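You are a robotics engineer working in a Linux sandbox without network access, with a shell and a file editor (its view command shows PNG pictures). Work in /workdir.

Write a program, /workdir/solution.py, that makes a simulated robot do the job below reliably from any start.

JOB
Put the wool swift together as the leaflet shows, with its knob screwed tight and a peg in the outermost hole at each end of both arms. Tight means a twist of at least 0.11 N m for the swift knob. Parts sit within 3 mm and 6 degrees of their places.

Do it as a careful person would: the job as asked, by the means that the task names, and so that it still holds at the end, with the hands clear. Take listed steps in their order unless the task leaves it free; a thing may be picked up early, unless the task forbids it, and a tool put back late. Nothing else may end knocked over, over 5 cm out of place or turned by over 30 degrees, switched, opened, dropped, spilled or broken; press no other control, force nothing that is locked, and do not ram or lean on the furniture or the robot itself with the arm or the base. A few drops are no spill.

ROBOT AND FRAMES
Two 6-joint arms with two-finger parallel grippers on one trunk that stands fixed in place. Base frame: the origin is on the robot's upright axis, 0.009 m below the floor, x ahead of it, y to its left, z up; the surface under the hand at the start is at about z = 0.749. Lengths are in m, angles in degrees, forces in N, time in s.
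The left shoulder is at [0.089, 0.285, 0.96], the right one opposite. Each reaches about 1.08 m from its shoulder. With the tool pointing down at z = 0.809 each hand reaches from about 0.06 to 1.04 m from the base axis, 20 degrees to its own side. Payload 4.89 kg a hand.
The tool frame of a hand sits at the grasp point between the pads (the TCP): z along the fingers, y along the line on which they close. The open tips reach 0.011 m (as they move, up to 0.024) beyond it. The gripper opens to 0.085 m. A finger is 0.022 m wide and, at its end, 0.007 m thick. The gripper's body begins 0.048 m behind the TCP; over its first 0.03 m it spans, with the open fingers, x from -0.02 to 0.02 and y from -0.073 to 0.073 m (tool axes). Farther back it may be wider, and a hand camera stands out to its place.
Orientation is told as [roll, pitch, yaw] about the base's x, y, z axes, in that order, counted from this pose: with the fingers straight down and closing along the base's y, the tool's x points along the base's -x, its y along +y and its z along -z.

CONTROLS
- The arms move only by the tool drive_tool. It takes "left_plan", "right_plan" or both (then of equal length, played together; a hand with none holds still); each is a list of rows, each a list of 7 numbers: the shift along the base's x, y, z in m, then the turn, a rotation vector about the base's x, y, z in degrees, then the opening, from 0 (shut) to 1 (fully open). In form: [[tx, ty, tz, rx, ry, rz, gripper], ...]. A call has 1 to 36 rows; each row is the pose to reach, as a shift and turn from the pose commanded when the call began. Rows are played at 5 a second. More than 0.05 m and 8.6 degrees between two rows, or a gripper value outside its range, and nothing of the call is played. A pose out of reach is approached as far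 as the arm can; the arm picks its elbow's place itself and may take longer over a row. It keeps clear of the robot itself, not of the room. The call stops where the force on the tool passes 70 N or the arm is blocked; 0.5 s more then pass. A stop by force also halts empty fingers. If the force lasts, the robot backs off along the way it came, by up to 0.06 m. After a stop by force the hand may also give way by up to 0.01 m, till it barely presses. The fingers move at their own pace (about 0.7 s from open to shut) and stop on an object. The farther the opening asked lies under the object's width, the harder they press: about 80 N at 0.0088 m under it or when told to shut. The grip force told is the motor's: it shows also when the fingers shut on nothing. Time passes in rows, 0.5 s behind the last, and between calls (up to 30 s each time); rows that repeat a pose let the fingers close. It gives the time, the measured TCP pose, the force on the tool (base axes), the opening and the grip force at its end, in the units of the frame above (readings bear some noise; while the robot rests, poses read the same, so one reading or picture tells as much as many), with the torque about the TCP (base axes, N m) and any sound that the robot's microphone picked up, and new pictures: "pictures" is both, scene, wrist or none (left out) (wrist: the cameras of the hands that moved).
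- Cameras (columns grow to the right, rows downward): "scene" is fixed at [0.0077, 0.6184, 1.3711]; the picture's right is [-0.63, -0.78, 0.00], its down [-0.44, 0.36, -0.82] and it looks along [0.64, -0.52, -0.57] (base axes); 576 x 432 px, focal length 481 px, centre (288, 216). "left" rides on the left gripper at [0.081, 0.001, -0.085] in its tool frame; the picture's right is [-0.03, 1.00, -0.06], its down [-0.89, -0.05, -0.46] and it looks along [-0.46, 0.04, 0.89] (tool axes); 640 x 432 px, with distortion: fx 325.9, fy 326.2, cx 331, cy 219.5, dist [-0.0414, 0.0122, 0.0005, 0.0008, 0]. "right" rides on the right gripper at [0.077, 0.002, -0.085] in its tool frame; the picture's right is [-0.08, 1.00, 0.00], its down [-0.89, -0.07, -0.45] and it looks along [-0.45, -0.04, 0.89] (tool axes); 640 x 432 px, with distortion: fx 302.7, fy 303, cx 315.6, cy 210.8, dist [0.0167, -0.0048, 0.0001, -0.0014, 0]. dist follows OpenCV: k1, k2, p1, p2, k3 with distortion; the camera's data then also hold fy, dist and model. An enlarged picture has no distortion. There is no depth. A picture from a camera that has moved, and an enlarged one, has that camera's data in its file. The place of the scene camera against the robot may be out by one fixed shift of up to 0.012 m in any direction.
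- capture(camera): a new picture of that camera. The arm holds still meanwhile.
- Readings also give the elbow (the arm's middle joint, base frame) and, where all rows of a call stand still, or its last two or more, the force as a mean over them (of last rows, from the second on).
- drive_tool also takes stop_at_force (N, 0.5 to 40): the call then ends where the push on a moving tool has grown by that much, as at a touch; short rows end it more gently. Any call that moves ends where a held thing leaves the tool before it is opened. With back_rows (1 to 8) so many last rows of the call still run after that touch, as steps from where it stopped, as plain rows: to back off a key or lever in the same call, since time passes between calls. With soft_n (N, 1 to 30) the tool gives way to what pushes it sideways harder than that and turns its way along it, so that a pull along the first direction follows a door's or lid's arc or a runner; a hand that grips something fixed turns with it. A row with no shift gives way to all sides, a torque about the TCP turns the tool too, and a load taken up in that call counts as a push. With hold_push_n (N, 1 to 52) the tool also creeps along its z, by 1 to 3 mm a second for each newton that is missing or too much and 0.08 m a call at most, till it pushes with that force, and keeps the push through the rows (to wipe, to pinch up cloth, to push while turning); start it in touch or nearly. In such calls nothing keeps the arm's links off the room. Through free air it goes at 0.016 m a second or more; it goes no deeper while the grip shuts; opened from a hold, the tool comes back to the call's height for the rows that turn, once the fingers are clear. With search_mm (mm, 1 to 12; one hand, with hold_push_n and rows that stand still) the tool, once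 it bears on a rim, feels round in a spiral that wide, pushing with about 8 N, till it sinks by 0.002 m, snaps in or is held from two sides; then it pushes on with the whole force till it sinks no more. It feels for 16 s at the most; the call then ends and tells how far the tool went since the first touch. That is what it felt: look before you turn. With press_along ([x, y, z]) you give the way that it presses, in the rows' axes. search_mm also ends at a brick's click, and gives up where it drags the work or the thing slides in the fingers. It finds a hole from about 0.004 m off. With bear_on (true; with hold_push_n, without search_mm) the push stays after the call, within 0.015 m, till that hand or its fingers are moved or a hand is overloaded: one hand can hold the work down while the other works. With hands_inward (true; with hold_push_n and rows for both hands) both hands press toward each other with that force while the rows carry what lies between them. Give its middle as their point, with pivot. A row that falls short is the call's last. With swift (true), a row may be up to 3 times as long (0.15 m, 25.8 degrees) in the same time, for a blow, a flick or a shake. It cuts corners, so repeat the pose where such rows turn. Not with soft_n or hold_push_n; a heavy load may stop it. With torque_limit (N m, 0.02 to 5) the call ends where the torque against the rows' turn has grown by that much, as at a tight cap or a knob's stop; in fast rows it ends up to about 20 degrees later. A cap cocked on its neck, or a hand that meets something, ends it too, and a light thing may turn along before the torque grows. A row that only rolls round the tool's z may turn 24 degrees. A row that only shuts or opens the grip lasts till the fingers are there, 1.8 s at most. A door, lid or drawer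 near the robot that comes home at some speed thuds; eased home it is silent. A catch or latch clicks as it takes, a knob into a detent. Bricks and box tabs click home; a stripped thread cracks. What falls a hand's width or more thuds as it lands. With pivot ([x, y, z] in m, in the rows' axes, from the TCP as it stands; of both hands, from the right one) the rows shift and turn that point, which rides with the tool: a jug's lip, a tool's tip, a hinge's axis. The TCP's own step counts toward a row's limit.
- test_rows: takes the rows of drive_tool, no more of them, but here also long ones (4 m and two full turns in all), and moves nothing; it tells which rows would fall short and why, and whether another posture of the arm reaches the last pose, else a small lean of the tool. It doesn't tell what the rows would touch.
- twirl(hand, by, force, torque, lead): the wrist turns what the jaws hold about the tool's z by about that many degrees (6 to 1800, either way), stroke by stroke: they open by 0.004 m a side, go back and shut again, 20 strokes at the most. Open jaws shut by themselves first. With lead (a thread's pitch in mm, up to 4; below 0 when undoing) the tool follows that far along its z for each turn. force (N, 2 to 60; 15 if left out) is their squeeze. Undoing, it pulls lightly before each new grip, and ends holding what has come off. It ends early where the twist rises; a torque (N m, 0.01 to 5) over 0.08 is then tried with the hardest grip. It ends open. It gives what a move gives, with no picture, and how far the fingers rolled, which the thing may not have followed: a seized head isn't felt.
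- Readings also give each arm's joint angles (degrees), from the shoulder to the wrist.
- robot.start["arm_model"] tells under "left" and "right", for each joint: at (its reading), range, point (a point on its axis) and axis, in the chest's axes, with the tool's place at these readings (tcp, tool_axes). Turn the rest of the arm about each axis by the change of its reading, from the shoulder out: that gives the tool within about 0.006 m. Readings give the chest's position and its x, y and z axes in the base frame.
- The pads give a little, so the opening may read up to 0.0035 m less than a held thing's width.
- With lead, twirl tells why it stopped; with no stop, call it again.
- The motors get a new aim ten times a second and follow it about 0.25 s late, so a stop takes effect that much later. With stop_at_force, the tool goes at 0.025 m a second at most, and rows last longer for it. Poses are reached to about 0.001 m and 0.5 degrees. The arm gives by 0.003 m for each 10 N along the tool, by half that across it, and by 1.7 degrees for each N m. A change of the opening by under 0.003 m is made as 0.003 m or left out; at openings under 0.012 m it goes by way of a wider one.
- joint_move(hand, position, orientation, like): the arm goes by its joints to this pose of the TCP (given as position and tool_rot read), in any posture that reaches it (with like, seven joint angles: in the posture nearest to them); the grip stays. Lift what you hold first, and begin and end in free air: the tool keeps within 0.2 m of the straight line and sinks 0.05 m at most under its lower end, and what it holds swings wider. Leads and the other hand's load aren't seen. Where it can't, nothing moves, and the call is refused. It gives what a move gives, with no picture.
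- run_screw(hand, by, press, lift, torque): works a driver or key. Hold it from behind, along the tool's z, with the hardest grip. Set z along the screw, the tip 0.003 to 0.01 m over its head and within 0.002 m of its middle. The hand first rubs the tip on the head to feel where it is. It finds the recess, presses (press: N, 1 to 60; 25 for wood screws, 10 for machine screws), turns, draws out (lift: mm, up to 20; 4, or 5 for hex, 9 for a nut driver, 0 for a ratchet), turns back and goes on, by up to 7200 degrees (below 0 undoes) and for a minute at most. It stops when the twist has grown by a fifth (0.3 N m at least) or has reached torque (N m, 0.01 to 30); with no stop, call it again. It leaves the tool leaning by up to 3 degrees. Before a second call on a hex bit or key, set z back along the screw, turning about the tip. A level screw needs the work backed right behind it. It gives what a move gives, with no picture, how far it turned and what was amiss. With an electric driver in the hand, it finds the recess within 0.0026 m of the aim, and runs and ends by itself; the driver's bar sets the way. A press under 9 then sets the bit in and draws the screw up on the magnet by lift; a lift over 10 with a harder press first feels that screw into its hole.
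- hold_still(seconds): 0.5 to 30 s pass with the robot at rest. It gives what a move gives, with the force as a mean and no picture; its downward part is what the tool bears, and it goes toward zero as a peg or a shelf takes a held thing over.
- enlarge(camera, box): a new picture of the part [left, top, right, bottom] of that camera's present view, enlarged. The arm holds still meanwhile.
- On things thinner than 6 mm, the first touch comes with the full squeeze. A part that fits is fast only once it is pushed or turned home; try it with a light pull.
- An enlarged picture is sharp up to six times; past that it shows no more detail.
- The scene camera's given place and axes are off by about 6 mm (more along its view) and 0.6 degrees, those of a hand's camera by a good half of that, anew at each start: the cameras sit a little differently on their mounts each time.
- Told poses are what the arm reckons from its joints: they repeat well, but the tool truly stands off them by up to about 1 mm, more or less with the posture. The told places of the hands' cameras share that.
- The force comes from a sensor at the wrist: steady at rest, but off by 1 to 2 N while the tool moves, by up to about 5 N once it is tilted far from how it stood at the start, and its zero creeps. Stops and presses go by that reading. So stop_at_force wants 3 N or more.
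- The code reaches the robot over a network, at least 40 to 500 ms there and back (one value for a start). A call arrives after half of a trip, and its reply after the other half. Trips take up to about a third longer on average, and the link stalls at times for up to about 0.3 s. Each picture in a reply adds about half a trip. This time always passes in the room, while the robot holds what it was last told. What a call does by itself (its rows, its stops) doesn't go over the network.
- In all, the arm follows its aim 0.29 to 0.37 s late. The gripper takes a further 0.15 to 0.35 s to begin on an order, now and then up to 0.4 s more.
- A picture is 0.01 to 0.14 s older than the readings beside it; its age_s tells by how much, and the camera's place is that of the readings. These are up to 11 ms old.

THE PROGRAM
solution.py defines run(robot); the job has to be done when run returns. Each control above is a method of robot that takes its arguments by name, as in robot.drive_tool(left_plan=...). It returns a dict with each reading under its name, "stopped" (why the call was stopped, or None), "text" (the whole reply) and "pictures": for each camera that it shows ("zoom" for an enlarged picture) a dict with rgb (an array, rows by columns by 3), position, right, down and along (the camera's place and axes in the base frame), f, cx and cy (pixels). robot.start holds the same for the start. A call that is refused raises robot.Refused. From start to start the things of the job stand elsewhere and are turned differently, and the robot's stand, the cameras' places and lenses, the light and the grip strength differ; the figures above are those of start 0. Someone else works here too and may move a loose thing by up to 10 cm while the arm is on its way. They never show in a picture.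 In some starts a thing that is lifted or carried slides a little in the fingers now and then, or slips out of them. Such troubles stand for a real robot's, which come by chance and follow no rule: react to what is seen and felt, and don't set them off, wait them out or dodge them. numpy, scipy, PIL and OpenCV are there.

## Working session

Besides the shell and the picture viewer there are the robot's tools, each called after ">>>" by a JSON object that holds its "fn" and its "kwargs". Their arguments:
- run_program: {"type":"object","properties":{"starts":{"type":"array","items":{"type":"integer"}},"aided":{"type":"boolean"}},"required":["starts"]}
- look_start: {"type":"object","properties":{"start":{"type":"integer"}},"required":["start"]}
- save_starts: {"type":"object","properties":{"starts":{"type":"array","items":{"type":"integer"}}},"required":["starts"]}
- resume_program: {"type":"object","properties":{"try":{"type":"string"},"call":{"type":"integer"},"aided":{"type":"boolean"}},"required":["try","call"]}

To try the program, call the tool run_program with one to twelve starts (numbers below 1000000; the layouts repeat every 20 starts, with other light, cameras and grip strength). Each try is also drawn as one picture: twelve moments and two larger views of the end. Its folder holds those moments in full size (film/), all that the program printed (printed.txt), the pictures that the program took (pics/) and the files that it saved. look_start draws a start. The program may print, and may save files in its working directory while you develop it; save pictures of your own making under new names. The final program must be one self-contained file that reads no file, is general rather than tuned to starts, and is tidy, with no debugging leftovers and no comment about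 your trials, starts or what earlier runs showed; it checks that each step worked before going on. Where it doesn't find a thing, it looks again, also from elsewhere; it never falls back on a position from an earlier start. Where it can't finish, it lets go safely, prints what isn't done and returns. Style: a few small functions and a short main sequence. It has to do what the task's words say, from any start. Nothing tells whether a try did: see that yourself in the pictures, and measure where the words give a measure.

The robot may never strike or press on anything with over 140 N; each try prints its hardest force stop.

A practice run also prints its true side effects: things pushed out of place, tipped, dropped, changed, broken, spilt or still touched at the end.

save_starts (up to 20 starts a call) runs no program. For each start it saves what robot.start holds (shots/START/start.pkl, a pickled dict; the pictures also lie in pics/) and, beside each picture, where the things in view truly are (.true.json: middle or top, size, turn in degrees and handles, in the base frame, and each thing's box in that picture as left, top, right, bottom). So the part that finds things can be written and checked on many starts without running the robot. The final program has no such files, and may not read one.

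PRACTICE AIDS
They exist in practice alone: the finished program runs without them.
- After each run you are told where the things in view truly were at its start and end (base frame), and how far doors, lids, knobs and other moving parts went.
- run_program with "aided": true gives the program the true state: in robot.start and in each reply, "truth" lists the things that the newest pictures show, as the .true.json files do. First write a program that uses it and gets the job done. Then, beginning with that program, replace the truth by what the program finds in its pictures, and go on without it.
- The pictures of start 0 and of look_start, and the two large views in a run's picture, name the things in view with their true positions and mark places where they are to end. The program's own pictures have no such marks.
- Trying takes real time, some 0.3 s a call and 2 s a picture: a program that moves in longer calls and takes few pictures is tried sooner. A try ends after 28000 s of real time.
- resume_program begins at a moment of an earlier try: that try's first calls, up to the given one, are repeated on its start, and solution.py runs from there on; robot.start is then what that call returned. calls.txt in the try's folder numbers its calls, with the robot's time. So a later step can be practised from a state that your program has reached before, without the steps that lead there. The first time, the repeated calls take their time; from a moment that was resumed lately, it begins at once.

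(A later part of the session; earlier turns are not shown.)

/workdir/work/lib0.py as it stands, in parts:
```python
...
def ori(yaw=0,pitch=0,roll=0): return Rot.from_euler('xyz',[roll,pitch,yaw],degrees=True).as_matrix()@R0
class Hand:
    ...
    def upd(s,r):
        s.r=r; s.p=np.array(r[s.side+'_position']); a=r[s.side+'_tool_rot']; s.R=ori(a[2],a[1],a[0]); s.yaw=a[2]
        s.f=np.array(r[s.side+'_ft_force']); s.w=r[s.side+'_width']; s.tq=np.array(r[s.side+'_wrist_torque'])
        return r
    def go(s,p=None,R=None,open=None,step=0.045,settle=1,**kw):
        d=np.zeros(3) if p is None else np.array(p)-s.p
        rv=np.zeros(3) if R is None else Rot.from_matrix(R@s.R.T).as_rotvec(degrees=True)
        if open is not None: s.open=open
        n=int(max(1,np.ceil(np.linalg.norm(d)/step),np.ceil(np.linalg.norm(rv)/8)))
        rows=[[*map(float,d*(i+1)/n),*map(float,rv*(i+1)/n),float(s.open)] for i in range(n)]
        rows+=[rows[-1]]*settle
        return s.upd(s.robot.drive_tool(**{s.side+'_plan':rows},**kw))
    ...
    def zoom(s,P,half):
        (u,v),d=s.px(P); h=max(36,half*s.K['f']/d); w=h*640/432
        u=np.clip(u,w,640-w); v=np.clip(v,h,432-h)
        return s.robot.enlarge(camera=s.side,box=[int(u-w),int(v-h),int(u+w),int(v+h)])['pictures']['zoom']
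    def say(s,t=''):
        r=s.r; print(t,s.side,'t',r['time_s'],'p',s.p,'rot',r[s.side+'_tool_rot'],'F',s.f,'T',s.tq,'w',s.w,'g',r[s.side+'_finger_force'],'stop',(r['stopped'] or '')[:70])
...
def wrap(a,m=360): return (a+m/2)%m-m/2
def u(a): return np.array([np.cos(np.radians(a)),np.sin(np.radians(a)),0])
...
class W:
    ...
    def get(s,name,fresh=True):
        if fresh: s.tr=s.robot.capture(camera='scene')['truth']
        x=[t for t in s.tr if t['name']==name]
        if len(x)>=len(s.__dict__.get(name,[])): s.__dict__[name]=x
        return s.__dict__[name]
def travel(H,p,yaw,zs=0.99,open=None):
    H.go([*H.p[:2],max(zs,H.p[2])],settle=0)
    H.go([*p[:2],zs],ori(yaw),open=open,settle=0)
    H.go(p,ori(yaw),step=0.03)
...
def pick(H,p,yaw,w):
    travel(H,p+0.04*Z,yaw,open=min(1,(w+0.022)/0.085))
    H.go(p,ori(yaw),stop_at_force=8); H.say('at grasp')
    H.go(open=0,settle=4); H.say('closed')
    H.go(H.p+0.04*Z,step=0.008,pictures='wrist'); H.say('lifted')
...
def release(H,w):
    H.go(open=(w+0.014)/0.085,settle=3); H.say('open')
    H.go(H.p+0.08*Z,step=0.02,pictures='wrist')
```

>>> {"fn": "resume_program", "kwargs": {"try": "006_start0", "call": 117, "aided": true}}

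```text
start 0: the program ran to its end; ended at 473 s after 14 calls; force stops 0; side effects: the hand isn't clear of sw knob; picture: runs/007_start0/film.png
truly, at the start (base frame, m): swift spindle foot middle [0.688, 0.1, 0.794], turned -26.0 degrees; swift cross foot middle [0.519, -0.234, 0.759], turned -66.0 degrees; swift spacer middle [0.565, 0.293, 0.765], turned -63.0 degrees; swift arm middle [0.518, 0.228, 0.757], turned -87.0 degrees; swift arm middle [0.431, 0.226, 0.757], turned -77.0 degrees; swift washer middle [0.67, 0.458, 0.767], turned 47.0 degrees; swift washer middle [0.713, 0.418, 0.767], turned -151.0 degrees; swift peg middle [0.72, -0.071, 0.81], turned 72.0 degrees; swift peg middle [0.742, -0.115, 0.81], turned 171.0 degrees; swift peg middle [0.764, -0.159, 0.81], turned 30.0 degrees; swift peg middle [0.785, -0.202, 0.81], turned -33.0 degrees; swift knob middle [0.448, -0.024, 0.76], turned -113.0 degrees; swift peg block middle [0.753, -0.137, 0.76], turned -64.0 degrees; washer rest middle [0.691, 0.438, 0.759], turned -43.0 degrees
truly, at the end (base frame, m): swift spindle foot middle [0.682, 0.098, 0.794], turned -64.0 degrees; swift cross foot middle [0.683, 0.098, 0.759], turned -153.0 degrees; swift spacer middle [0.683, 0.098, 0.785], turned -132.0 degrees; swift arm middle [0.681, 0.098, 0.814], turned -57.0 degrees; swift arm middle [0.681, 0.098, 0.814], turned 34.0 degrees; swift washer middle [0.682, 0.098, 0.824], turned -119.0 degrees; swift peg middle [0.72, -0.071, 0.81], turned 72.0 degrees; swift peg middle [0.742, -0.115, 0.81], turned 171.0 degrees; swift peg middle [0.764, -0.159, 0.81], turned 30.0 degrees; swift peg middle [0.785, -0.202, 0.81], turned -33.0 degrees; swift knob middle [0.682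, 0.097, 0.839], turned -112.0 degrees; wool swift leaflet middle [0.933, 0.201, 0.889], turned -77.0 degrees; swift peg block middle [0.753, -0.137, 0.76], turned -64.0 degrees; washer rest middle [0.691, 0.438, 0.759], turned -43.0 degrees
249.2 p [0.6862 0.0993 0.8656] rot [-0.1, -0.1, 0.2] F [-0.3 -0.2  4.4] T [0.01 0.1  0.03] w 0.03 g 79.7 stop 
{'stopped': None}
twirl right t 302.2 p [0.6862 0.0994 0.8644] rot [-0.8, -0.6, -0.1] F [ 0.2  0.2 -0.3] T [-0.03  0.02 -0.01] w 0.0448 g 0.1 stop 
{'stopped': None, 'fingers rolled': 720.0, 'strokes': 6}
[([0.686, 0.099, 0.794], 9.0, 0, [0.749, 0.839])]
[([0.686, 0.099, 0.814], -35.0, 0, [0.806, 0.822]), ([0.686, 0.099, 0.814], 55.0, 180, [0.806, 0.822])]
[([0.686, 0.099, 0.845], -113.0, 0, [0.834, 0.856])]
twirl right t 358.8 p [0.6844 0.099  0.8632] rot [-0.8, -0.5, 0.1] F [ 0.   0.3 -0.2] T [-0.03  0.    0.  ] w 0.0448 g 0.0 stop 
{'stopped': None, 'fingers rolled': 720.0, 'strokes': 6}
[([0.685, 0.099, 0.794], 8.0, 0, [0.749, 0.839])]
[([0.685, 0.099, 0.814], -36.0, 0, [0.806, 0.822]), ([0.685, 0.099, 0.814], 54.0, 180, [0.806, 0.822])]
[([0.685, 0.099, 0.843], -113.0, 0, [0.832, 0.853])]
twirl right t 415.3 p [0.6839 0.0976 0.8612] rot [-0.9, -0.5, -0.3] F [-0.1  0.8 -0.3] T [-0.08 -0.03  0.  ] w 0.0448 g 0.0 stop 
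{'stopped': None, 'fingers rolled': 720.0, 'strokes': 6}
[([0.683, 0.097, 0.794], 6.0, 0, [0.749, 0.839])]
[([0.684, 0.097, 0.814], -38.0, 0, [0.806, 0.822]), ([0.684, 0.097, 0.814], 52.0, 180, [0.806, 0.822])]
[([0.683, 0.097, 0.84], -113.0, 0, [0.829, 0.851])]
twirl right t 472.3 p [0.682  0.0975 0.8616] rot [-0.8, -0.5, 0.1] F [0.2 0.3 0. ] T [-0.03  0.01  0.01] w 0.0448 g 0.1 stop 
{'stopped': None, 'fingers rolled': 720.0, 'strokes': 6}
[([0.682, 0.098, 0.794], -64.0, 0, [0.749, 0.839])]
[([0.681, 0.098, 0.814], -57.0, 0, [0.806, 0.822]), ([0.681, 0.098, 0.814], 34.0, 179, [0.804, 0.824])]
[([0.682, 0.097, 0.839], -112.0, 0, [0.828, 0.85])]
time_s: 472.3
left_position: [0.5005, 0.5498, 1.0503]
left_tool_rot: [0.1, 0.3, 0.0]
left_ft_force: [0.7, -0.5, 0.2]
left_mean force: [0.98, -0.51, 0.25]
left_wrist_torque: [0.05, 0.09, 0.0]
left_width: 0.0444
left_finger_force: 0.1
left_joint angles: [-33.3, -5.6, 0.0, 108.9, 103.1, 90.2, -33.2]
left_elbow: [0.0287, 0.3919, 1.3831]
right_position: [0.682, 0.0975, 0.8616]
right_tool_rot: [-0.8, -0.5, 0.1]
right_ft_force: [0.2, 0.3, 0.0]
right_mean force: [0.06, 0.37, 0.68]
right_wrist_torque: [-0.03, 0.01, 0.01]
right_width: 0.0448
right_finger_force: 0.1
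right_joint angles: [30.5, 50.5, 0.0, 58.4, 108.9, 91.0, 30.4]
right_elbow: [0.3391, -0.2471, 1.231]
chest position: [-0.0, -0.0002, 0.9599]
chest axes: [[1.0, 0.0, 0.0], [0.0, 1.0, 0.0], [0.0, 0.0, 1.0]]
fingers rolled: 720.0
strokes: 6
```

```bash
cd /workdir && cp work/lib0.py solution.py; cat >> solution.py <<'E'
def run(robot):
    L=Hand(robot,'left'); R=Hand(robot,'right'); w=W(robot)
    def show():
        w.get('x')
        print([[(t['centre'],t['yaw'],t['tilt']) for t in w.get(n,False)][0] for n in ('swift spindle foot','swift arm','swift knob')])
    def roll(a,step,**kw):
        n=int(np.ceil(abs(a)/step))
        return R.upd(robot.drive_tool(right_plan=[[0,0,0,0,0,a*(i+1)/n,R.open] for i in range(n)],**kw))
    R.go(R.p-0.025*Z,step=0.002,stop_at_force=4); R.say('touch'); show()
    a=-150
    for i in range(10):
        y0=R.r['right_joint angles'][6]
        r=roll(a,20,hold_push_n=10,torque_limit=0.1); R.say('turn %.0f'%(r['right_joint angles'][6]-y0)); show()
        if r['stopped']: break
        R.go(open=0.045/0.085,settle=1); R.say('open')
        roll(300,23); R.go(open=0,settle=2); R.say('shut'); a=-300
    print(r['text'][:400])
    for i in range(22):
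        y0=R.r['right_joint angles'][6]
        r=roll(-5,2.5,hold_push_n=30); print(r['right_joint angles'][6],R.p,R.f,R.tq,R.w,{k:v for k,v in r.items() if not k.startswith(('left','right','chest')) and k not in('text','time_s','truth','pictures')})
        if i%4==0: show()
E
```

```text
(no output)
```

>>> {"fn": "resume_program", "kwargs": {"try": "006_start0", "call": 117, "aided": true}}

```text
start 0: the program ran to its end; ended at 311 s after 50 calls; force stops 0; side effects: sw washer1 is still touched; sw knob is still touched; picture: runs/008_start0/film.png
truly, at the start (base frame, m): swift spindle foot middle [0.688, 0.1, 0.794], turned -26.0 degrees; swift cross foot middle [0.519, -0.234, 0.759], turned -66.0 degrees; swift spacer middle [0.565, 0.293, 0.765], turned -63.0 degrees; swift arm middle [0.518, 0.228, 0.757], turned -87.0 degrees; swift arm middle [0.431, 0.226, 0.757], turned -77.0 degrees; swift washer middle [0.67, 0.458, 0.767], turned 47.0 degrees; swift washer middle [0.713, 0.418, 0.767], turned -151.0 degrees; swift peg middle [0.72, -0.071, 0.81], turned 72.0 degrees; swift peg middle [0.742, -0.115, 0.81], turned 171.0 degrees; swift peg middle [0.764, -0.159, 0.81], turned 30.0 degrees; swift peg middle [0.785, -0.202, 0.81], turned -33.0 degrees; swift knob middle [0.448, -0.024, 0.76], turned -113.0 degrees; swift peg block middle [0.753, -0.137, 0.76], turned -64.0 degrees; washer rest middle [0.691, 0.438, 0.759], turned -43.0 degrees
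truly, at the end (base frame, m): swift spindle foot middle [0.688, 0.102, 0.794], turned 1.0 degrees; swift cross foot middle [0.687, 0.102, 0.759], turned -89.0 degrees; swift spacer middle [0.688, 0.102, 0.785], turned -74.0 degrees; swift arm middle [0.687, 0.102, 0.814], turned -65.0 degrees; swift arm middle [0.687, 0.102, 0.814], turned 24.0 degrees; swift washer middle [0.688, 0.102, 0.824], turned 133.0 degrees; swift peg middle [0.72, -0.071, 0.81], turned 72.0 degrees; swift peg middle [0.742, -0.115, 0.81], turned 171.0 degrees; swift peg middle [0.764, -0.159, 0.81], turned 30.0 degrees; swift peg middle [0.785, -0.202, 0.81], turned -33.0 degrees; swift knob middle [0.688, 0.103, 0.845], turned 92.0 degrees; swift peg block middle [0.753, -0.137, 0.76], turned -64.0 degrees; wool swift leaflet middle [0.948, 0.2, 0.889], turned -77.0 degrees; washer rest middle [0.691, 0.438, 0.759], turned -43.0 degrees
.0, 0), ([0.686, 0.101, 0.814], -47.0, 1), ([0.687, 0.101, 0.845], -164.0, 0)]
-94.1 [0.6868 0.1012 0.8481] [-5.7 -5.1 30.2] [-0.17  0.27  0.16] 0.0296 {'stopped': None}
-89.1 [0.6868 0.1013 0.8481] [-5.7 -5.2 30.3] [-0.17  0.28  0.26] 0.0296 {'stopped': None}
-83.9 [0.6868 0.1014 0.8481] [-5.  -4.9 29.8] [-0.22  0.38  0.27] 0.0296 {'stopped': None}
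-78.9 [0.6868 0.1015 0.8481] [-5.2 -4.9 30.1] [-0.23  0.31  0.26] 0.0296 {'stopped': None}
[([0.687, 0.102, 0.794], 1.0, 0), ([0.687, 0.102, 0.814], -54.0, 1), ([0.687, 0.102, 0.845], 177.0, 0)]
-73.9 [0.6868 0.1016 0.8481] [-5.3 -5.4 29.5] [-0.12  0.27  0.27] 0.0296 {'stopped': None}
-69.0 [0.6868 0.1016 0.8481] [-5.6 -4.3 30.4] [-0.23  0.27  0.26] 0.0296 {'stopped': None}
-64.0 [0.6868 0.1017 0.8481] [-5.8 -5.3 29.9] [-0.26  0.12  0.28] 0.0296 {'stopped': None}
-58.9 [0.6868 0.1017 0.8481] [-3.2 -2.7 29.9] [-0.16  0.23  0.28] 0.0296 {'stopped': None}
[([0.687, 0.102, 0.794], 1.0, 0), ([0.687, 0.102, 0.814], -56.0, 1), ([0.687, 0.102, 0.845], 157.0, 0)]
-54.0 [0.6868 0.1017 0.848 ] [-5.  -1.5 29.7] [-0.27  0.19  0.25] 0.0296 {'stopped': None}
-49.0 [0.6869 0.1017 0.848 ] [-5.4 -1.4 29.7] [-0.3   0.12  0.24] 0.0296 {'stopped': None}
-44.0 [0.687  0.1018 0.8481] [-5.1 -2.4 29.8] [-0.19  0.15  0.24] 0.0296 {'stopped': None}
-39.1 [0.687  0.1018 0.8481] [-5.2 -1.4 29.9] [-0.27  0.14  0.26] 0.0296 {'stopped': None}
[([0.687, 0.102, 0.794], 1.0, 0), ([0.687, 0.102, 0.814], -58.0, 1), ([0.687, 0.102, 0.845], 137.0, 0)]
-33.7 [0.687  0.1019 0.8481] [-5.5 -1.9 29.4] [-0.25  0.12  0.26] 0.0296 {'stopped': None}
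-28.9 [0.687  0.102  0.8481] [-6.3 -2.  29.2] [-0.27  0.06  0.27] 0.0296 {'stopped': None}
-23.9 [0.687 0.102 0.848] [-5.4 -1.2 30.1] [-0.36  0.15  0.24] 0.0296 {'stopped': None}
-19.0 [0.6872 0.102  0.848 ] [-6.5 -1.9 31.3] [-0.38  0.11  0.22] 0.0296 {'stopped': None}
[([0.687, 0.102, 0.794], 1.0, 0), ([0.687, 0.102, 0.814], -61.0, 1), ([0.687, 0.102, 0.845], 117.0, 0)]
-13.7 [0.6872 0.1022 0.848 ] [-6.  -1.9 29.9] [-0.37  0.08  0.25] 0.0296 {'stopped': None}
-8.8 [0.6872 0.1022 0.848 ] [-5.9 -2.1 29.7] [-0.3   0.12  0.27] 0.0296 {'stopped': None}
-3.9 [0.6872 0.1022 0.848 ] [-5.4 -1.6 29.3] [-0.38  0.14  0.3 ] 0.0296 {'stopped': None}
1.0 [0.6873 0.1023 0.848 ] [-5.6 -2.1 29.7] [-0.32  0.12  0.26] 0.0296 {'stopped': None}
[([0.688, 0.102, 0.794], 1.0, 0), ([0.687, 0.102, 0.814], -64.0, 1), ([0.688, 0.103, 0.845], 97.0, 0)]
6.3 [0.6873 0.1023 0.848 ] [-5.  -1.3 29.7] [-0.41  0.12  0.29] 0.0296 {'stopped': None}
```

```bash
cd /workdir && cut -c1-170 runs/008_start0/printed.txt | head -64
```

```text
touch right t 247.4 p [0.6861 0.0995 0.8657] rot [-0.2, -0.1, 0.2] F [0.3 0.4 0.4] T [0.   0.04 0.02] w 0.03 g 80.2 stop stopped in row 10 (right hand): the force on the 
[([0.686, 0.099, 0.794], 10.0, 0), ([0.686, 0.099, 0.814], -35.0, 0), ([0.686, 0.1, 0.847], -113.0, 0)]
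turn 145 right t 250.0 p [0.686  0.0992 0.8651] rot [0.1, 0.0, -145.1] F [-1.9 -1.1  9.4] T [-0.06  0.05  0.03] w 0.03 g 79.8 stop 
[([0.686, 0.099, 0.794], 10.0, 0), ([0.686, 0.099, 0.814], -35.0, 0), ([0.686, 0.099, 0.847], 102.0, 0)]
open right t 252.3 p [0.686  0.0992 0.8651] rot [0.1, -0.1, -145.1] F [0.  0.1 0.7] T [-0.02 -0.03  0.  ] w 0.0448 g 0.1 stop 
shut right t 257.8 p [0.6862 0.0994 0.8601] rot [-0.2, -0.3, 154.8] F [ 0.5 -0.5 -0.4] T [0.03 0.07 0.01] w 0.032 g 79.7 stop 
turn 300 right t 261.6 p [0.6863 0.0997 0.8592] rot [-0.3, -0.2, -145.3] F [-1.6 -0.6  9.7] T [-0.12  0.02  0.04] w 0.032 g 79.4 stop 
[([0.686, 0.1, 0.794], 10.0, 0), ([0.686, 0.099, 0.814], -35.0, 0), ([0.686, 0.1, 0.846], 162.0, 0)]
open right t 263.8 p [0.6863 0.0996 0.8592] rot [-0.2, -0.2, -145.4] F [0.  0.3 0.3] T [-0.03 -0.02  0.01] w 0.0452 g 0.1 stop 
shut right t 269.5 p [0.6867 0.0994 0.8543] rot [0.0, -0.3, 154.7] F [ 0.1 -0.5  0.2] T [0.   0.02 0.  ] w 0.0316 g 79.9 stop 
turn 300 right t 273.2 p [0.6866 0.0998 0.8531] rot [-0.1, -0.3, -145.1] F [1.  0.8 9.1] T [-0.02  0.12  0.01] w 0.0316 g 79.7 stop 
[([0.686, 0.1, 0.794], 10.0, 0), ([0.686, 0.099, 0.814], -35.0, 0), ([0.686, 0.1, 0.845], -138.0, 0)]
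open right t 275.5 p [0.6866 0.0998 0.8531] rot [0.0, -0.3, -145.2] F [-0.1 -0.1 -0.1] T [ 0.02 -0.02  0.  ] w 0.0452 g 0.0 stop 
shut right t 281.2 p [0.6866 0.0994 0.8482] rot [-0.6, -0.2, 154.7] F [-0.7 -0.3  0.8] T [ 0.08 -0.09  0.  ] w 0.0296 g 80.1 stop 
turn 21 right t 282.5 p [0.687  0.1004 0.8483] rot [-0.9, -0.3, 133.6] F [ 0.2 -1.3  1.2] T [ 0.14 -0.04 -0.07] w 0.0296 g 79.8 stop stopped in row 3 (right hand): the to
[([0.687, 0.101, 0.794], 1.0, 0), ([0.687, 0.101, 0.814], -43.0, 1), ([0.687, 0.101, 0.845], -159.0, 0)]
time_s: 282.5
left_position: [0.5005, 0.5499, 1.0503]
left_tool_rot: [0.1, 0.3, 0.0]
left_ft_force: [1.1, -1.0, 0.1]
left_wrist_torque: [0.15, 0.17, 0.01]
left_width: 0.0444
left_finger_force: 0.1
left_joint angles: [-33.3, -5.6, 0.0, 108.9, 103.1, 90.2, -33.2]
left_elbow: [0.0287, 0.3919, 1.3831]
right_position: [0.687, 0.1004, 0.8483]
right_tool_rot: [-0.9, -0.3, 133.6]
right_ft_force: [0.2, -1.
-98.9 [0.6869 0.1008 0.8483] [-3.6 -3.1 21.8] [-0.18  0.24  0.16] 0.0296 {'stopped': None}
[([0.687, 0.102, 0.794], 1.0, 0), ([0.686, 0.101, 0.814], -47.0, 1), ([0.687, 0.101, 0.845], -164.0, 0)]
-94.1 [0.6868 0.1012 0.8481] [-5.7 -5.1 30.2] [-0.17  0.27  0.16] 0.0296 {'stopped': None}
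-89.1 [0.6868 0.1013 0.8481] [-5.7 -5.2 30.3] [-0.17  0.28  0.26] 0.0296 {'stopped': None}
-83.9 [0.6868 0.1014 0.8481] [-5.  -4.9 29.8] [-0.22  0.38  0.27] 0.0296 {'stopped': None}
-78.9 [0.6868 0.1015 0.8481] [-5.2 -4.9 30.1] [-0.23  0.31  0.26] 0.0296 {'stopped': None}
[([0.687, 0.102, 0.794], 1.0, 0), ([0.687, 0.102, 0.814], -54.0, 1), ([0.687, 0.102, 0.845], 177.0, 0)]
-73.9 [0.6868 0.1016 0.8481] [-5.3 -5.4 29.5] [-0.12  0.27  0.27] 0.0296 {'stopped': None}
-69.0 [0.6868 0.1016 0.8481] [-5.6 -4.3 30.4] [-0.23  0.27  0.26] 0.0296 {'stopped': None}
-64.0 [0.6868 0.1017 0.8481] [-5.8 -5.3 29.9] [-0.26  0.12  0.28] 0.0296 {'stopped': None}
-58.9 [0.6868 0.1017 0.8481] [-3.2 -2.7 29.9] [-0.16  0.23  0.28] 0.0296 {'stopped': None}
[([0.687, 0.102, 0.794], 1.0, 0), ([0.687, 0.102, 0.814], -56.0, 1), ([0.687, 0.102, 0.845], 157.0, 0)]
-54.0 [0.6868 0.1017 0.848 ] [-5.  -1.5 29.7] [-0.27  0.19  0.25] 0.0296 {'stopped': None}
-49.0 [0.6869 0.1017 0.848 ] [-5.4 -1.4 29.7] [-0.3   0.12  0.24] 0.0296 {'stopped': None}
-44.0 [0.687  0.1018 0.8481] [-5.1 -2.4 29.8] [-0.19  0.15  0.24] 0.0296 {'stopped': None}
-39.1 [0.687  0.1018 0.8481] [-5.2 -1.4 29.9] [-0.27  0.14  0.26] 0.0296 {'stopped': None}
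[([0.687, 0.102, 0.794], 1.0, 0), ([0.687, 0.102, 0.814], -58.0, 1), ([0.687, 0.102, 0.845], 137.0, 0)]
-33.7 [0.687  0.1019 0.8481] [-5.5 -1.9 29.4] [-0.25  0.12  0.26] 0.0296 {'stopped': None}
-28.9 [0.687  0.102  0.8481] [-6.3 -2.  29.2] [-0.27  0.06  0.27] 0.0296 {'stopped': None}
-23.9 [0.687 0.102 0.848] [-5.4 -1.2 30.1] [-0.36  0.15  0.24] 0.0296 {'stopped': None}
-19.0 [0.6872 0.102  0.848 ] [-6.5 -1.9 31.3] [-0.38  0.11  0.22] 0.0296 {'stopped': None}
[([0.687, 0.102, 0.794], 1.0, 0), ([0.687, 0.102, 0.814], -61.0, 1), ([0.687, 0.102, 0.845], 117.0, 0)]
-13.7 [0.6872 0.1022 0.848 ] [-6.  -1.9 29.9] [-0.37  0.08  0.25] 0.0296 {'stopped': None}
-8.8 [0.6872 0.1022 0.848 ] [-5.9 -2.1 29.7] [-0.3   0.12  0.27] 0.0296 {'stopped': None}
-3.9 [0.6872 0.1022 0.848 ] [-5.4 -1.6 29.3] [-0.38  0.14  0.3 ] 0.0296 {'stopped': None}
1.0 [0.6873 0.1023 0.848 ] [-5.6 -2.1 29.7] [-0.32  0.12  0.26] 0.0296 {'stopped': None}
[([0.688, 0.102, 0.794], 1.0, 0), ([0.687, 0.102, 0.814], -64.0, 1), ([0.688, 0.103, 0.845], 97.0, 0)]
6.3 [0.6873 0.1023 0.848 ] [-5.  -1.3 29.7] [-0.41  0.12  0.29] 0.0296 {'stopped': None}
```

```bash
cd /workdir && cp work/lib0.py solution.py; cat >> solution.py <<'E'
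def run(robot):
    import sys
    out=open('log.txt','w'); old=sys.stdout; sys.stdout=out
    L=Hand(robot,'left'); R=Hand(robot,'right'); w=W(robot)
    def show():
        w.get('x')
        print([[(t['centre'],t['yaw'],t['tilt']) for t in w.get(n,False)][0] for n in ('swift spindle foot','swift arm','swift knob')])
    def roll(a,step,**kw):
        n=int(np.ceil(abs(a)/step))
        return R.upd(robot.drive_tool(right_plan=[[0,0,0,0,0,a*(i+1)/n,R.open] for i in range(n)],**kw))
    R.go(R.p-0.025*Z,step=0.002,stop_at_force=4); R.say('touch'); show()
    a=-150
    for i in range(10):
        y0=R.r['right_joint angles'][6]
        r=roll(a,8.4,hold_push_n=20,torque_limit=0.08); R.say('turn %.0f'%(r['right_joint angles'][6]-y0)); show()
        if i==0: print(r['text'][-500:])
        p=R.p.copy()
        R.go(p+0.005*Z); R.say('unload')
        R.go(open=0.045/0.085,settle=1)
        roll(150-R.yaw,23); R.say('back'); R.go(p,ori(150)); R.go(open=0,settle=2); R.say('shut'); a=-300
        if r['stopped']: break
    print(r['stopped'])
    for i in range(36):
        r=roll(-3,1.5,hold_push_n=45); print(R.yaw,R.p,R.f,R.tq,R.w,{k:v for k,v in r.items() if not k.startswith(('left','right','chest')) and k not in('text','time_s','truth','pictures')})
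        if i%6==0: show()
    sys.stdout=old
E
```

```text
(no output)
```

>>> {"fn": "resume_program", "kwargs": {"try": "006_start0", "call": 117, "aided": true}}

```text
start 0: the program ran to its end; ended at 456 s after 110 calls; force stops 0; side effects: sw washer1 is still touched; sw knob is still touched; picture: runs/009_start0/film.png
truly, at the start (base frame, m): swift spindle foot middle [0.688, 0.1, 0.794], turned -26.0 degrees; swift cross foot middle [0.519, -0.234, 0.759], turned -66.0 degrees; swift spacer middle [0.565, 0.293, 0.765], turned -63.0 degrees; swift arm middle [0.518, 0.228, 0.757], turned -87.0 degrees; swift arm middle [0.431, 0.226, 0.757], turned -77.0 degrees; swift washer middle [0.67, 0.458, 0.767], turned 47.0 degrees; swift washer middle [0.713, 0.418, 0.767], turned -151.0 degrees; swift peg middle [0.72, -0.071, 0.81], turned 72.0 degrees; swift peg middle [0.742, -0.115, 0.81], turned 171.0 degrees; swift peg middle [0.764, -0.159, 0.81], turned 30.0 degrees; swift peg middle [0.785, -0.202, 0.81], turned -33.0 degrees; swift knob middle [0.448, -0.024, 0.76], turned -113.0 degrees; swift peg block middle [0.753, -0.137, 0.76], turned -64.0 degrees; washer rest middle [0.691, 0.438, 0.759], turned -43.0 degrees
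truly, at the end (base frame, m): swift spindle foot middle [0.69, 0.101, 0.794], turned -63.0 degrees; swift cross foot middle [0.69, 0.101, 0.759], turned -152.0 degrees; swift spacer middle [0.69, 0.1, 0.785], turned -135.0 degrees; swift arm middle [0.689, 0.101, 0.814], turned -52.0 degrees; swift arm middle [0.689, 0.101, 0.814], turned 39.0 degrees; swift washer middle [0.691, 0.1, 0.824], turned -169.0 degrees; swift peg middle [0.72, -0.071, 0.81], turned 72.0 degrees; swift peg middle [0.742, -0.115, 0.81], turned 171.0 degrees; swift peg middle [0.764, -0.159, 0.81], turned 30.0 degrees; swift peg middle [0.785, -0.202, 0.81], turned -33.0 degrees; swift knob middle [0.69, 0.101, 0.839], turned -111.0 degrees; wool swift leaflet middle [0.935, 0.201, 0.889], turned -77.0 degrees; swift peg block middle [0.753, -0.137, 0.76], turned -64.0 degrees; washer rest middle [0.691, 0.438, 0.759], turned -43.0 degrees
```

```bash
cd /workdir && cut -c1-150 runs/009_start0/log.txt | awk 'NR<22 || !/^(unload|back|shut)/'
```

```text
touch right t 247.4 p [0.6861 0.0995 0.8657] rot [-0.2, -0.1, 0.3] F [0.3 0.5 0.3] T [-0.01  0.05  0.03] w 0.03 g 80.2 stop stopped in row 10 (right h
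[([0.686, 0.099, 0.794], 10.0, 0), ([0.686, 0.099, 0.814], -35.0, 0), ([0.686, 0.1, 0.847], -113.0, 0)]
turn 145 right t 252.0 p [0.6863 0.0994 0.8651] rot [0.1, 0.0, -145.0] F [-5.2 -1.2 18.2] T [-0.12  0.12  0.03] w 0.03 g 79.8 stop 
[([0.686, 0.1, 0.794], 10.0, 0), ([0.686, 0.099, 0.814], -35.0, 0), ([0.686, 0.1, 0.847], 102.0, 0)]
 [-0.12, 0.12, 0.03]
right_width: 0.03
right_finger_force: 79.8
right_joint angles: [30.2, 51.0, 0.0, 57.0, 108.0, 90.1, 175.2]
right_elbow: [0.3423, -0.2481, 1.2282]
right hand out of reach, approached as far as the arm can: row 18 (row 18: joint 6 at its end (1 is at the shoulder); short by 0.0 m and 4.0 degrees)
right joints allow a turn about the tool's z of: [0.0, -350.0]
chest position: [-0.0005, -0.0003, 0.9599]
chest axes: [[1.0, 0.0, 0.0006], [0.0, 1.0, 0.0001], [-0.0006, -0.0001, 1.0]]
unload right t 253.5 p [0.6863 0.0994 0.8651] rot [0.0, 0.0, -145.1] F [-4.2 -0.4 11.3] T [-0.05  0.04  0.02] w 0.03 g 80.0 stop 
back right t 258.8 p [0.6866 0.0998 0.8598] rot [-0.2, -0.2, 149.6] F [-0.1  0.3  0.1] T [-0.04 -0.01  0.  ] w 0.0448 g 0.0 stop 
shut right t 261.9 p [0.6855 0.0996 0.8648] rot [0.1, 0.3, 149.9] F [-0.2  1.3 -0.5] T [ 0.06 -0.05  0.01] w 0.032 g 79.5 stop 
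turn 295 right t 269.9 p [0.6856 0.0985 0.8635] rot [0.1, 0.3, -145.1] F [-5.5 -2.3 20.2] T [-0.14  0.17  0.01] w 0.032 g 79.8 stop 
[([0.686, 0.099, 0.794], 10.0, 0), ([0.686, 0.099, 0.814], -35.0, 0), ([0.686, 0.099, 0.846], 167.0, 0)]
unload right t 271.3 p [0.6858 0.0985 0.8635] rot [0.0, 0.3, -145.1] F [-5.1  0.  10.8] T [-0.05  0.05  0.  ] w 0.032 g 80.1 stop 
back right t 276.7 p [0.6857 0.0989 0.8577] rot [0.2, -0.2, 149.4] F [ 0.   0.1 -0.2] T [-0.01  0.    0.01] w 0.0448 g 0.2 stop 
shut right t 279.9 p [0.6859 0.0988 0.8635] rot [-0.3, 0.3, 150.1] F [-0.1  0.8 -0.6] T [-0.02 -0.03  0.  ] w 0.03 g 79.8 stop 
turn 295 right t 287.9 p [0.6858 0.0983 0.8626] rot [-0.2, 0.3, -145.3] F [-5.6 -0.5 20.6] T [-0.23  0.26  0.03] w 0.03 g 79.8 stop 
[([0.686, 0.099, 0.794], 10.0, 0), ([0.686, 0.099, 0.814], -35.0, 0), ([0.686, 0.099, 0.845], -123.0, 0)]
turn 295 right t 307.6 p [0.686  0.0989 0.861 ] rot [-0.1, 0.2, -145.1] F [-2.4  0.  19.5] T [-0.3   0.06  0.02] w 0.0324 g 79.8 stop 
[([0.686, 0.099, 0.794], 10.0, 0), ([0.686, 0.099, 0.814], -35.0, 0), ([0.686, 0.099, 0.844], -57.0, 0)]
turn 295 right t 325.8 p [0.6861 0.0984 0.8596] rot [0.0, -0.1, -145.2] F [-5.3 -0.5 18.1] T [-0.16  0.18  0.02] w 0.03 g 79.2 stop 
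[([0.686, 0.099, 0.794], 10.0, 0), ([0.686, 0.099, 0.814], -35.0, 0), ([0.686, 0.099, 0.843], 13.0, 0)]
turn 295 right t 343.7 p [0.6866 0.099  0.8584] rot [0.0, 0.3, -145.0] F [-4.2  0.7 19.5] T [-0.25  0.01  0.03] w 0.0324 g 79.6 stop 
[([0.686, 0.099, 0.794], 10.0, 0), ([0.686, 0.099, 0.814], -35.0, 0), ([0.686, 0.099, 0.842], 78.0, 0)]
turn 295 right t 363.4 p [0.6862 0.0991 0.8582] rot [-0.1, 0.2, -145.4] F [-6.7 -1.5 20.2] T [-0.29  0.06  0.02] w 0.03 g 74.7 stop 
[([0.687, 0.099, 0.794], 10.0, 0), ([0.686, 0.099, 0.814], -35.0, 0), ([0.687, 0.099, 0.841], 148.0, 0)]
turn 295 right t 384.7 p [0.6858 0.0982 0.8577] rot [-0.2, 0.1, -145.3] F [-6.5 -1.3 20.3] T [-0.21  0.24  0.02] w 0.0324 g 79.8 stop 
[([0.686, 0.099, 0.794], 10.0, 0), ([0.686, 0.099, 0.814], -35.0, 0), ([0.686, 0.099, 0.84], -147.0, 0)]
turn 238 right t 402.2 p [0.6862 0.0985 0.8574] rot [-0.1, 0.1, -88.6] F [-0.1  0.7  0.2] T [-0.09 -0.04 -0.05] w 0.0296 g 75.6 stop stopped in row 31
[([0.686, 0.099, 0.794], 16.0, 0), ([0.686, 0.099, 0.814], -32.0, 0), ([0.686, 0.099, 0.839], -21.0, 0)]
stopped in row 31 (right hand): the torque grew by the amount asked; the commanded pose is now the measured one
147.6 [0.6865 0.0993 0.8581] [-1.8 -0.1 21.8] [-0.19  0.15  0.13] 0.032 {'stopped': None}
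[([0.687, 0.099, 0.794], 16.0, 0), ([0.686, 0.099, 0.814], -32.0, 0), ([0.687, 0.099, 0.839], -23.0, 0)]
143.9 [0.6869 0.0989 0.854 ] [-4.2 -1.4 32.4] [-0.22  0.12 -0.07] 0.03 {'stopped': None}
141.3 [0.6869 0.0989 0.8537] [-7.4 -4.5 44.2] [-0.23  0.22  0.11] 0.03 {'stopped': None}
138.3 [0.687  0.0989 0.8535] [-8.2 -4.1 44.4] [-0.26  0.16  0.12] 0.0296 {'stopped': None}
135.2 [0.6869 0.099  0.8534] [-6.7 -4.  44. ] [-0.24  0.37  0.14] 0.0296 {'stopped': None}
132.3 [0.687  0.0989 0.8531] [-8.1 -4.3 45.8] [-0.25  0.18  0.15] 0.0296 {'stopped': None}
129.3 [0.687  0.0989 0.8529] [-6.9 -3.8 44.8] [-0.3   0.29  0.16] 0.0296 {'stopped': None}
[([0.687, 0.1, 0.794], 16.0, 0), ([0.687, 0.099, 0.814], -32.0, 0), ([0.687, 0.1, 0.839], -28.0, 0)]
126.5 [0.687  0.0991 0.8526] [-7.  -4.1 44.2] [-0.25  0.27  0.16] 0.0296 {'stopped': None}
124.3 [0.6869 0.0989 0.8516] [-7.1 -4.4 43.9] [-0.21  0.27  0.67] 0.03 {'stopped': None}
121.3 [0.6875 0.0999 0.8511] [-5.7 -2.1 43.7] [-0.22  0.15  0.78] 0.03 {'stopped': None}
118.5 [0.688  0.1002 0.8503] [-4.1 -1.4 44.1] [-0.19  0.21  0.9 ] 0.0304 {'stopped': None}
115.8 [0.6889 0.1006 0.8499] [-3.2  0.  44.7] [-0.1   0.25  0.91] 0.0304 {'stopped': None}
112.7 [0.6891 0.1006 0.8494] [-1.1 -0.9 44.7] [-0.16  0.22  0.9 ] 0.0304 {'stopped': None}
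[([0.689, 0.101, 0.794], 6.0, 0), ([0.689, 0.101, 0.814], -40.0, 0), ([0.689, 0.101, 0.839], -42.0, 0)]
109.9 [0.6892 0.1006 0.8492] [-2.  -1.5 44.9] [-0.13  0.04  0.93] 0.0304 {'stopped': None}
106.7 [0.6892 0.1006 0.8492] [-1.8 -1.  45.2] [-0.17  0.06  0.81] 0.0304 {'stopped': None}
103.8 [0.6892 0.1006 0.8492] [-2.2 -1.9 45. ] [-0.12  0.07  0.81] 0.0304 {'stopped': None}
100.9 [0.6894 0.1007 0.8492] [-1.8 -1.8 45. ] [-0.11  0.05  0.85] 0.0304 {'stopped': None}
97.8 [0.6894 0.1005 0.8492] [ 0.7  0.7 45.1] [-0.18  0.11  0.97] 0.0304 {'stopped': None}
94.8 [0.6896 0.1005 0.8492] [-2.1 -1.8 45.1] [-0.13  0.05  0.82] 0.0304 {'stopped': None}
[([0.69, 0.101, 0.794], -12.0, 0), ([0.689, 0.101, 0.814], -49.0, 0), ([0.69, 0.101, 0.839], -60.0, 0)]
91.9 [0.6896 0.1002 0.8491] [-1.6 -0.9 45.1] [-0.19  0.08  0.99] 0.0304 {'stopped': None}
88.9 [0.6897 0.1    0.849 ] [ 0.6  0.3 44.3] [-0.13  0.12  1.02] 0.0304 {'stopped': None}
85.9 [0.6898 0.0999 0.849 ] [-2.1 -1.7 44.7] [-0.14  0.05  0.88] 0.0304 {'stopped': None}
83.1 [0.6896 0.1    0.849 ] [-2.1 -1.6 44.7] [-0.1   0.06  1.05] 0.0304 {'stopped': None}
79.7 [0.6898 0.1001 0.849 ] [-1.5 -0.9 44.9] [-0.15  0.07  0.86] 0.0304 {'stopped': None}
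77.0 [0.6898 0.0999 0.849 ] [ 1.7 -1.2 46.6] [-0.09  0.07  1.03] 0.0304 {'stopped': None}
[([0.69, 0.101, 0.794], -30.0, 0), ([0.689, 0.101, 0.814], -50.0, 0), ([0.69, 0.101, 0.839], -78.0, 0)]
74.1 [0.6896 0.0999 0.849 ] [-2.2 -2.  45.1] [-0.1   0.1   0.99] 0.0304 {'stopped': None}
70.9 [0.6897 0.1001 0.849 ] [ 0.6 -2.4 44.8] [-0.09  0.14  1.03] 0.0304 {'stopped': None}
68.2 [0.6897 0.1    0.849 ] [-2.5 -2.2 45.1] [-0.09  0.03  1.02] 0.0304 {'stopped': None}
64.9 [0.6897 0.0998 0.849 ] [-0.4 -2.5 45. ] [-0.11  0.03  1.04] 0.0304 {'stopped': None}
61.6 [0.6896 0.1003 0.849 ] [-2.8 -1.4 44.7] [-0.21 -0.12  0.96] 0.0304 {'stopped': None}
59.0 [0.6897 0.0999 0.849 ] [ 0.  -2.6 44.9] [-0.13  0.01  1.04] 0.0304 {'stopped': None}
[([0.69, 0.101, 0.794], -48.0, 0), ([0.689, 0.101, 0.814], -51.0, 1), ([0.69, 0.101, 0.839], -96.0, 0)]
55.7 [0.6899 0.1001 0.849 ] [ 2.  -0.2 44. ] [-0.13 -0.01  0.99] 0.0304 {'stopped': None}
52.9 [0.6897 0.1    0.849 ] [ 1.6 -0.8 44.2] [-0.31 -0.06  1.02] 0.0304 {'stopped': None}
50.1 [0.6899 0.1    0.8489] [ 1.   1.7 43.6] [-0.38 -0.06  1.01] 0.0304 {'stopped': None}
46.9 [0.6898 0.0999 0.8489] [ 0.9 -0.5 44.7] [-0.28 -0.22  1.04] 0.0304 {'stopped': None}
43.9 [0.69   0.1001 0.8489] [-0.4  1.1 44. ] [-0.29 -0.19  0.91] 0.0304 {'stopped': None}
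```

```bash
cd /workdir && cp work/lib0.py solution.py; cat >> solution.py <<'E'
def run(robot):
    import sys
    out=open('log.txt','w'); old=sys.stdout; sys.stdout=out
    L=Hand(robot,'left'); R=Hand(robot,'right'); w=W(robot); ims=[]
    def show():
        w.get('x')
        print([[(t['centre'],t['yaw'],t['tilt']) for t in w.tr if t['name']==n] for n in ('swift arm','swift peg')])
    def snap(P,h): ims.append(cv2.resize(R.zoom(P,h)['rgb'],(640,432))[::-1,::-1])
    snap(R.p-0.025*Z,0.025)
    travel(R,np.array([0.448,-0.024,0.7785]),0); release(R,0.032)
    pegs=[[0.72, -0.071],[0.742, -0.115]]
    for k,a in enumerate([145,235]):
        pick(R,np.array([*pegs[k],0.863-0.012]),-64+180*k,0.017)
        snap(R.p-0.045*Z,0.035); snap(R.p-0.088*Z,0.012)
        arm=[t for t in w.get('swift arm') if abs(wrap(t['yaw']-a,180))<20][0]; a+=wrap(arm['yaw']-a,180)
        P=np.array([*arm['centre'][:2],0.822])+0.1885*u(a)
        yaw=wrap(a,180)
        travel(R,P+(0.095+0.03)*Z,yaw)
        z=R.zoom(P,0.02); ims.append(cv2.resize(z['rgb'],(640,432))[::-1,::-1])
        R.go(P+0.098*Z); R.go(P+0.078*Z,step=0.001,stop_at_force=3); R.say('down'); show()
        if R.p[2]>P[2]+0.088:
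            R.go(settle=2,hold_push_n=4,search_mm=5); R.say('search'); print(R.r['text'][-400:]); show()
        R.go(settle=6,hold_push_n=4); R.say('push'); show()
        R.go(R.p+0.002*Z); release(R,0.017); show()
    Image.fromarray(np.vstack([np.hstack(ims[:2]),np.hstack(ims[2:4])])).save('z.png')
    sys.stdout=old; out.close()
E
```

```text
(no output)
```

>>> {"fn": "resume_program", "kwargs": {"try": "006_start0", "call": 117, "aided": true}}

```text
start 0: the program ran to its end; ended at 325 s after 53 calls; force stops 0; side effects: none; picture: runs/010_start0/film.png
truly, at the start (base frame, m): swift spindle foot middle [0.688, 0.1, 0.794], turned -26.0 degrees; swift cross foot middle [0.519, -0.234, 0.759], turned -66.0 degrees; swift spacer middle [0.565, 0.293, 0.765], turned -63.0 degrees; swift arm middle [0.518, 0.228, 0.757], turned -87.0 degrees; swift arm middle [0.431, 0.226, 0.757], turned -77.0 degrees; swift washer middle [0.67, 0.458, 0.767], turned 47.0 degrees; swift washer middle [0.713, 0.418, 0.767], turned -151.0 degrees; swift peg middle [0.72, -0.071, 0.81], turned 72.0 degrees; swift peg middle [0.742, -0.115, 0.81], turned 171.0 degrees; swift peg middle [0.764, -0.159, 0.81], turned 30.0 degrees; swift peg middle [0.785, -0.202, 0.81], turned -33.0 degrees; swift knob middle [0.448, -0.024, 0.76], turned -113.0 degrees; swift peg block middle [0.753, -0.137, 0.76], turned -64.0 degrees; washer rest middle [0.691, 0.438, 0.759], turned -43.0 degrees
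truly, at the end (base frame, m): swift spindle foot middle [0.686, 0.1, 0.794], turned 10.0 degrees; swift cross foot middle [0.686, 0.1, 0.759], turned -80.0 degrees; swift spacer middle [0.685, 0.1, 0.785], turned -63.0 degrees; swift arm middle [0.686, 0.1, 0.814], turned -35.0 degrees; swift arm middle [0.686, 0.1, 0.814], turned 55.0 degrees; swift washer middle [0.686, 0.1, 0.824], turned -98.0 degrees; swift peg middle [0.525, 0.137, 0.757], turned -125.0 degrees; swift peg middle [0.561, 0.022, 0.757], turned -50.0 degrees; swift peg middle [0.763, -0.159, 0.81], turned 30.0 degrees; swift peg middle [0.785, -0.202, 0.81], turned -33.0 degrees; swift knob middle [0.448, -0.024, 0.76], turned -113.0 degrees; swift peg block middle [0.753, -0.137, 0.76], turned -63.0 degrees; washer rest middle [0.691, 0.438, 0.759], turned -43.0 degrees
```

```bash
cd /workdir && cut -c1-250 runs/010_start0/log.txt | grep -v "^right_\|^chest"
```

```text
open right t 254.6 p [ 0.4486 -0.0249  0.7793] rot [0.4, 0.0, 0.2] F [-0.4  0.9  0.8] T [-0.13 -0.05  0.  ] w 0.0456 g 0.1 stop 
at grasp right t 264.8 p [ 0.7204 -0.0704  0.851 ] rot [-0.1, -0.2, -64.1] F [-0.1  0.2  0. ] T [-0.01 -0.03  0.02] w 0.0388 g 0.0 stop 
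closed right t 267.4 p [ 0.7203 -0.0705  0.8513] rot [0.4, 0.0, -64.1] F [-0.4  0.3  0.5] T [-0.02 -0.1   0.01] w 0.0156 g 79.4 stop 
lifted right t 269.6 p [ 0.7201 -0.0705  0.8912] rot [0.3, 0.0, -64.1] F [-0.1  0.6 -1.3] T [-0.07 -0.01 -0.01] w 0.0156 g 79.5 stop 
down right t 282.0 p [0.5316 0.2094 0.9005] rot [0.5, -0.2, -34.9] F [0.3 0.1 0.1] T [-0.01  0.03  0.01] w 0.0156 g 79.3 stop 
[[([0.686, 0.101, 0.816], -34.0, 5), ([0.686, 0.101, 0.815], 55.0, 175)], [([0.532, 0.209, 0.859], 102.0, 1), ([0.742, -0.115, 0.81], 171.0, 0), ([0.763, -0.159, 0.81], 30.0, 0), ([0.785, -0.202, 0.81], -33.0, 0)]]
push right t 284.4 p [0.5317 0.2092 0.8918] rot [0.5, -0.3, -34.9] F [0.2 0.4 1.1] T [-0.06 -0.01  0.  ] w 0.0156 g 79.4 stop 
[[([0.686, 0.101, 0.816], -35.0, 8), ([0.686, 0.101, 0.816], 55.0, 172)], [([0.532, 0.209, 0.851], 102.0, 1), ([0.742, -0.115, 0.81], 171.0, 0), ([0.763, -0.159, 0.81], 30.0, 0), ([0.785, -0.202, 0.81], -33.0, 0)]]
open right t 287.8 p [0.5319 0.2094 0.893 ] rot [0.5, -0.2, -34.9] F [ 0.5  0.5 -0.2] T [-0.06  0.06 -0.02] w 0.0308 g 0.0 stop 
[[([0.686, 0.1, 0.814], -35.0, 0), ([0.686, 0.1, 0.814], 55.0, 180)], [([0.576, 0.176, 0.83], 54.0, 89), ([0.742, -0.115, 0.81], 171.0, 0), ([0.763, -0.159, 0.81], 30.0, 0), ([0.785, -0.202, 0.81], -33.0, 0)]]
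at grasp right t 299.9 p [ 0.7419 -0.1149  0.8515] rot [0.0, 0.0, 116.1] F [-0.3  0.2  0.1] T [-0.02 -0.05  0.02] w 0.0388 g 0.0 stop 
closed right t 302.3 p [ 0.7419 -0.1149  0.8516] rot [0.0, 0.0, 116.1] F [-0.6  0.5  0.2] T [-0.06 -0.09  0.01] w 0.0159 g 80.0 stop 
lifted right t 304.4 p [ 0.742  -0.1149  0.8912] rot [0.0, 0.0, 116.1] F [ 0.3  0.4 -0.5] T [-0.05  0.04 -0.02] w 0.0159 g 79.3 stop 
down right t 316.9 p [ 0.5785 -0.0544  0.9001] rot [0.0, -0.4, 54.5] F [ 0.  -0.2  0.2] T [ 0.05 -0.02  0.01] w 0.0159 g 80.0 stop 
[[([0.686, 0.1, 0.814], -35.0, 0), ([0.686, 0.1, 0.815], 55.0, 175)], [([0.575, 0.176, 0.83], 55.0, 89), ([0.579, -0.054, 0.859], 109.0, 0), ([0.763, -0.159, 0.81], 30.0, 0), ([0.785, -0.202, 0.81], -33.0, 0)]]
push right t 319.4 p [ 0.5786 -0.0546  0.8926] rot [0.0, -0.4, 54.5] F [0.1 0.3 1.5] T [ 0.   -0.03  0.03] w 0.0159 g 79.3 stop 
[[([0.686, 0.1, 0.814], -35.0, 1), ([0.686, 0.1, 0.816], 55.0, 172)], [([0.572, 0.171, 0.83], -142.0, 89), ([0.579, -0.054, 0.851], 109.0, 0), ([0.763, -0.159, 0.81], 30.0, 0), ([0.785, -0.202, 0.81], -33.0, 0)]]
open right t 323.0 p [ 0.5785 -0.0545  0.8937] rot [0.0, -0.3, 54.5] F [ 0.   0.4 -0.1] T [-0.03 -0.02  0.01] w 0.0316 g 0.0 stop 
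[[([0.686, 0.1, 0.814], -35.0, 0), ([0.686, 0.1, 0.814], 55.0, 180)], [([0.525, 0.137, 0.757], -125.0, 89), ([0.561, 0.022, 0.757], -50.0, 89), ([0.763, -0.159, 0.81], 30.0, 0), ([0.785, -0.202, 0.81], -33.0, 0)]]
```

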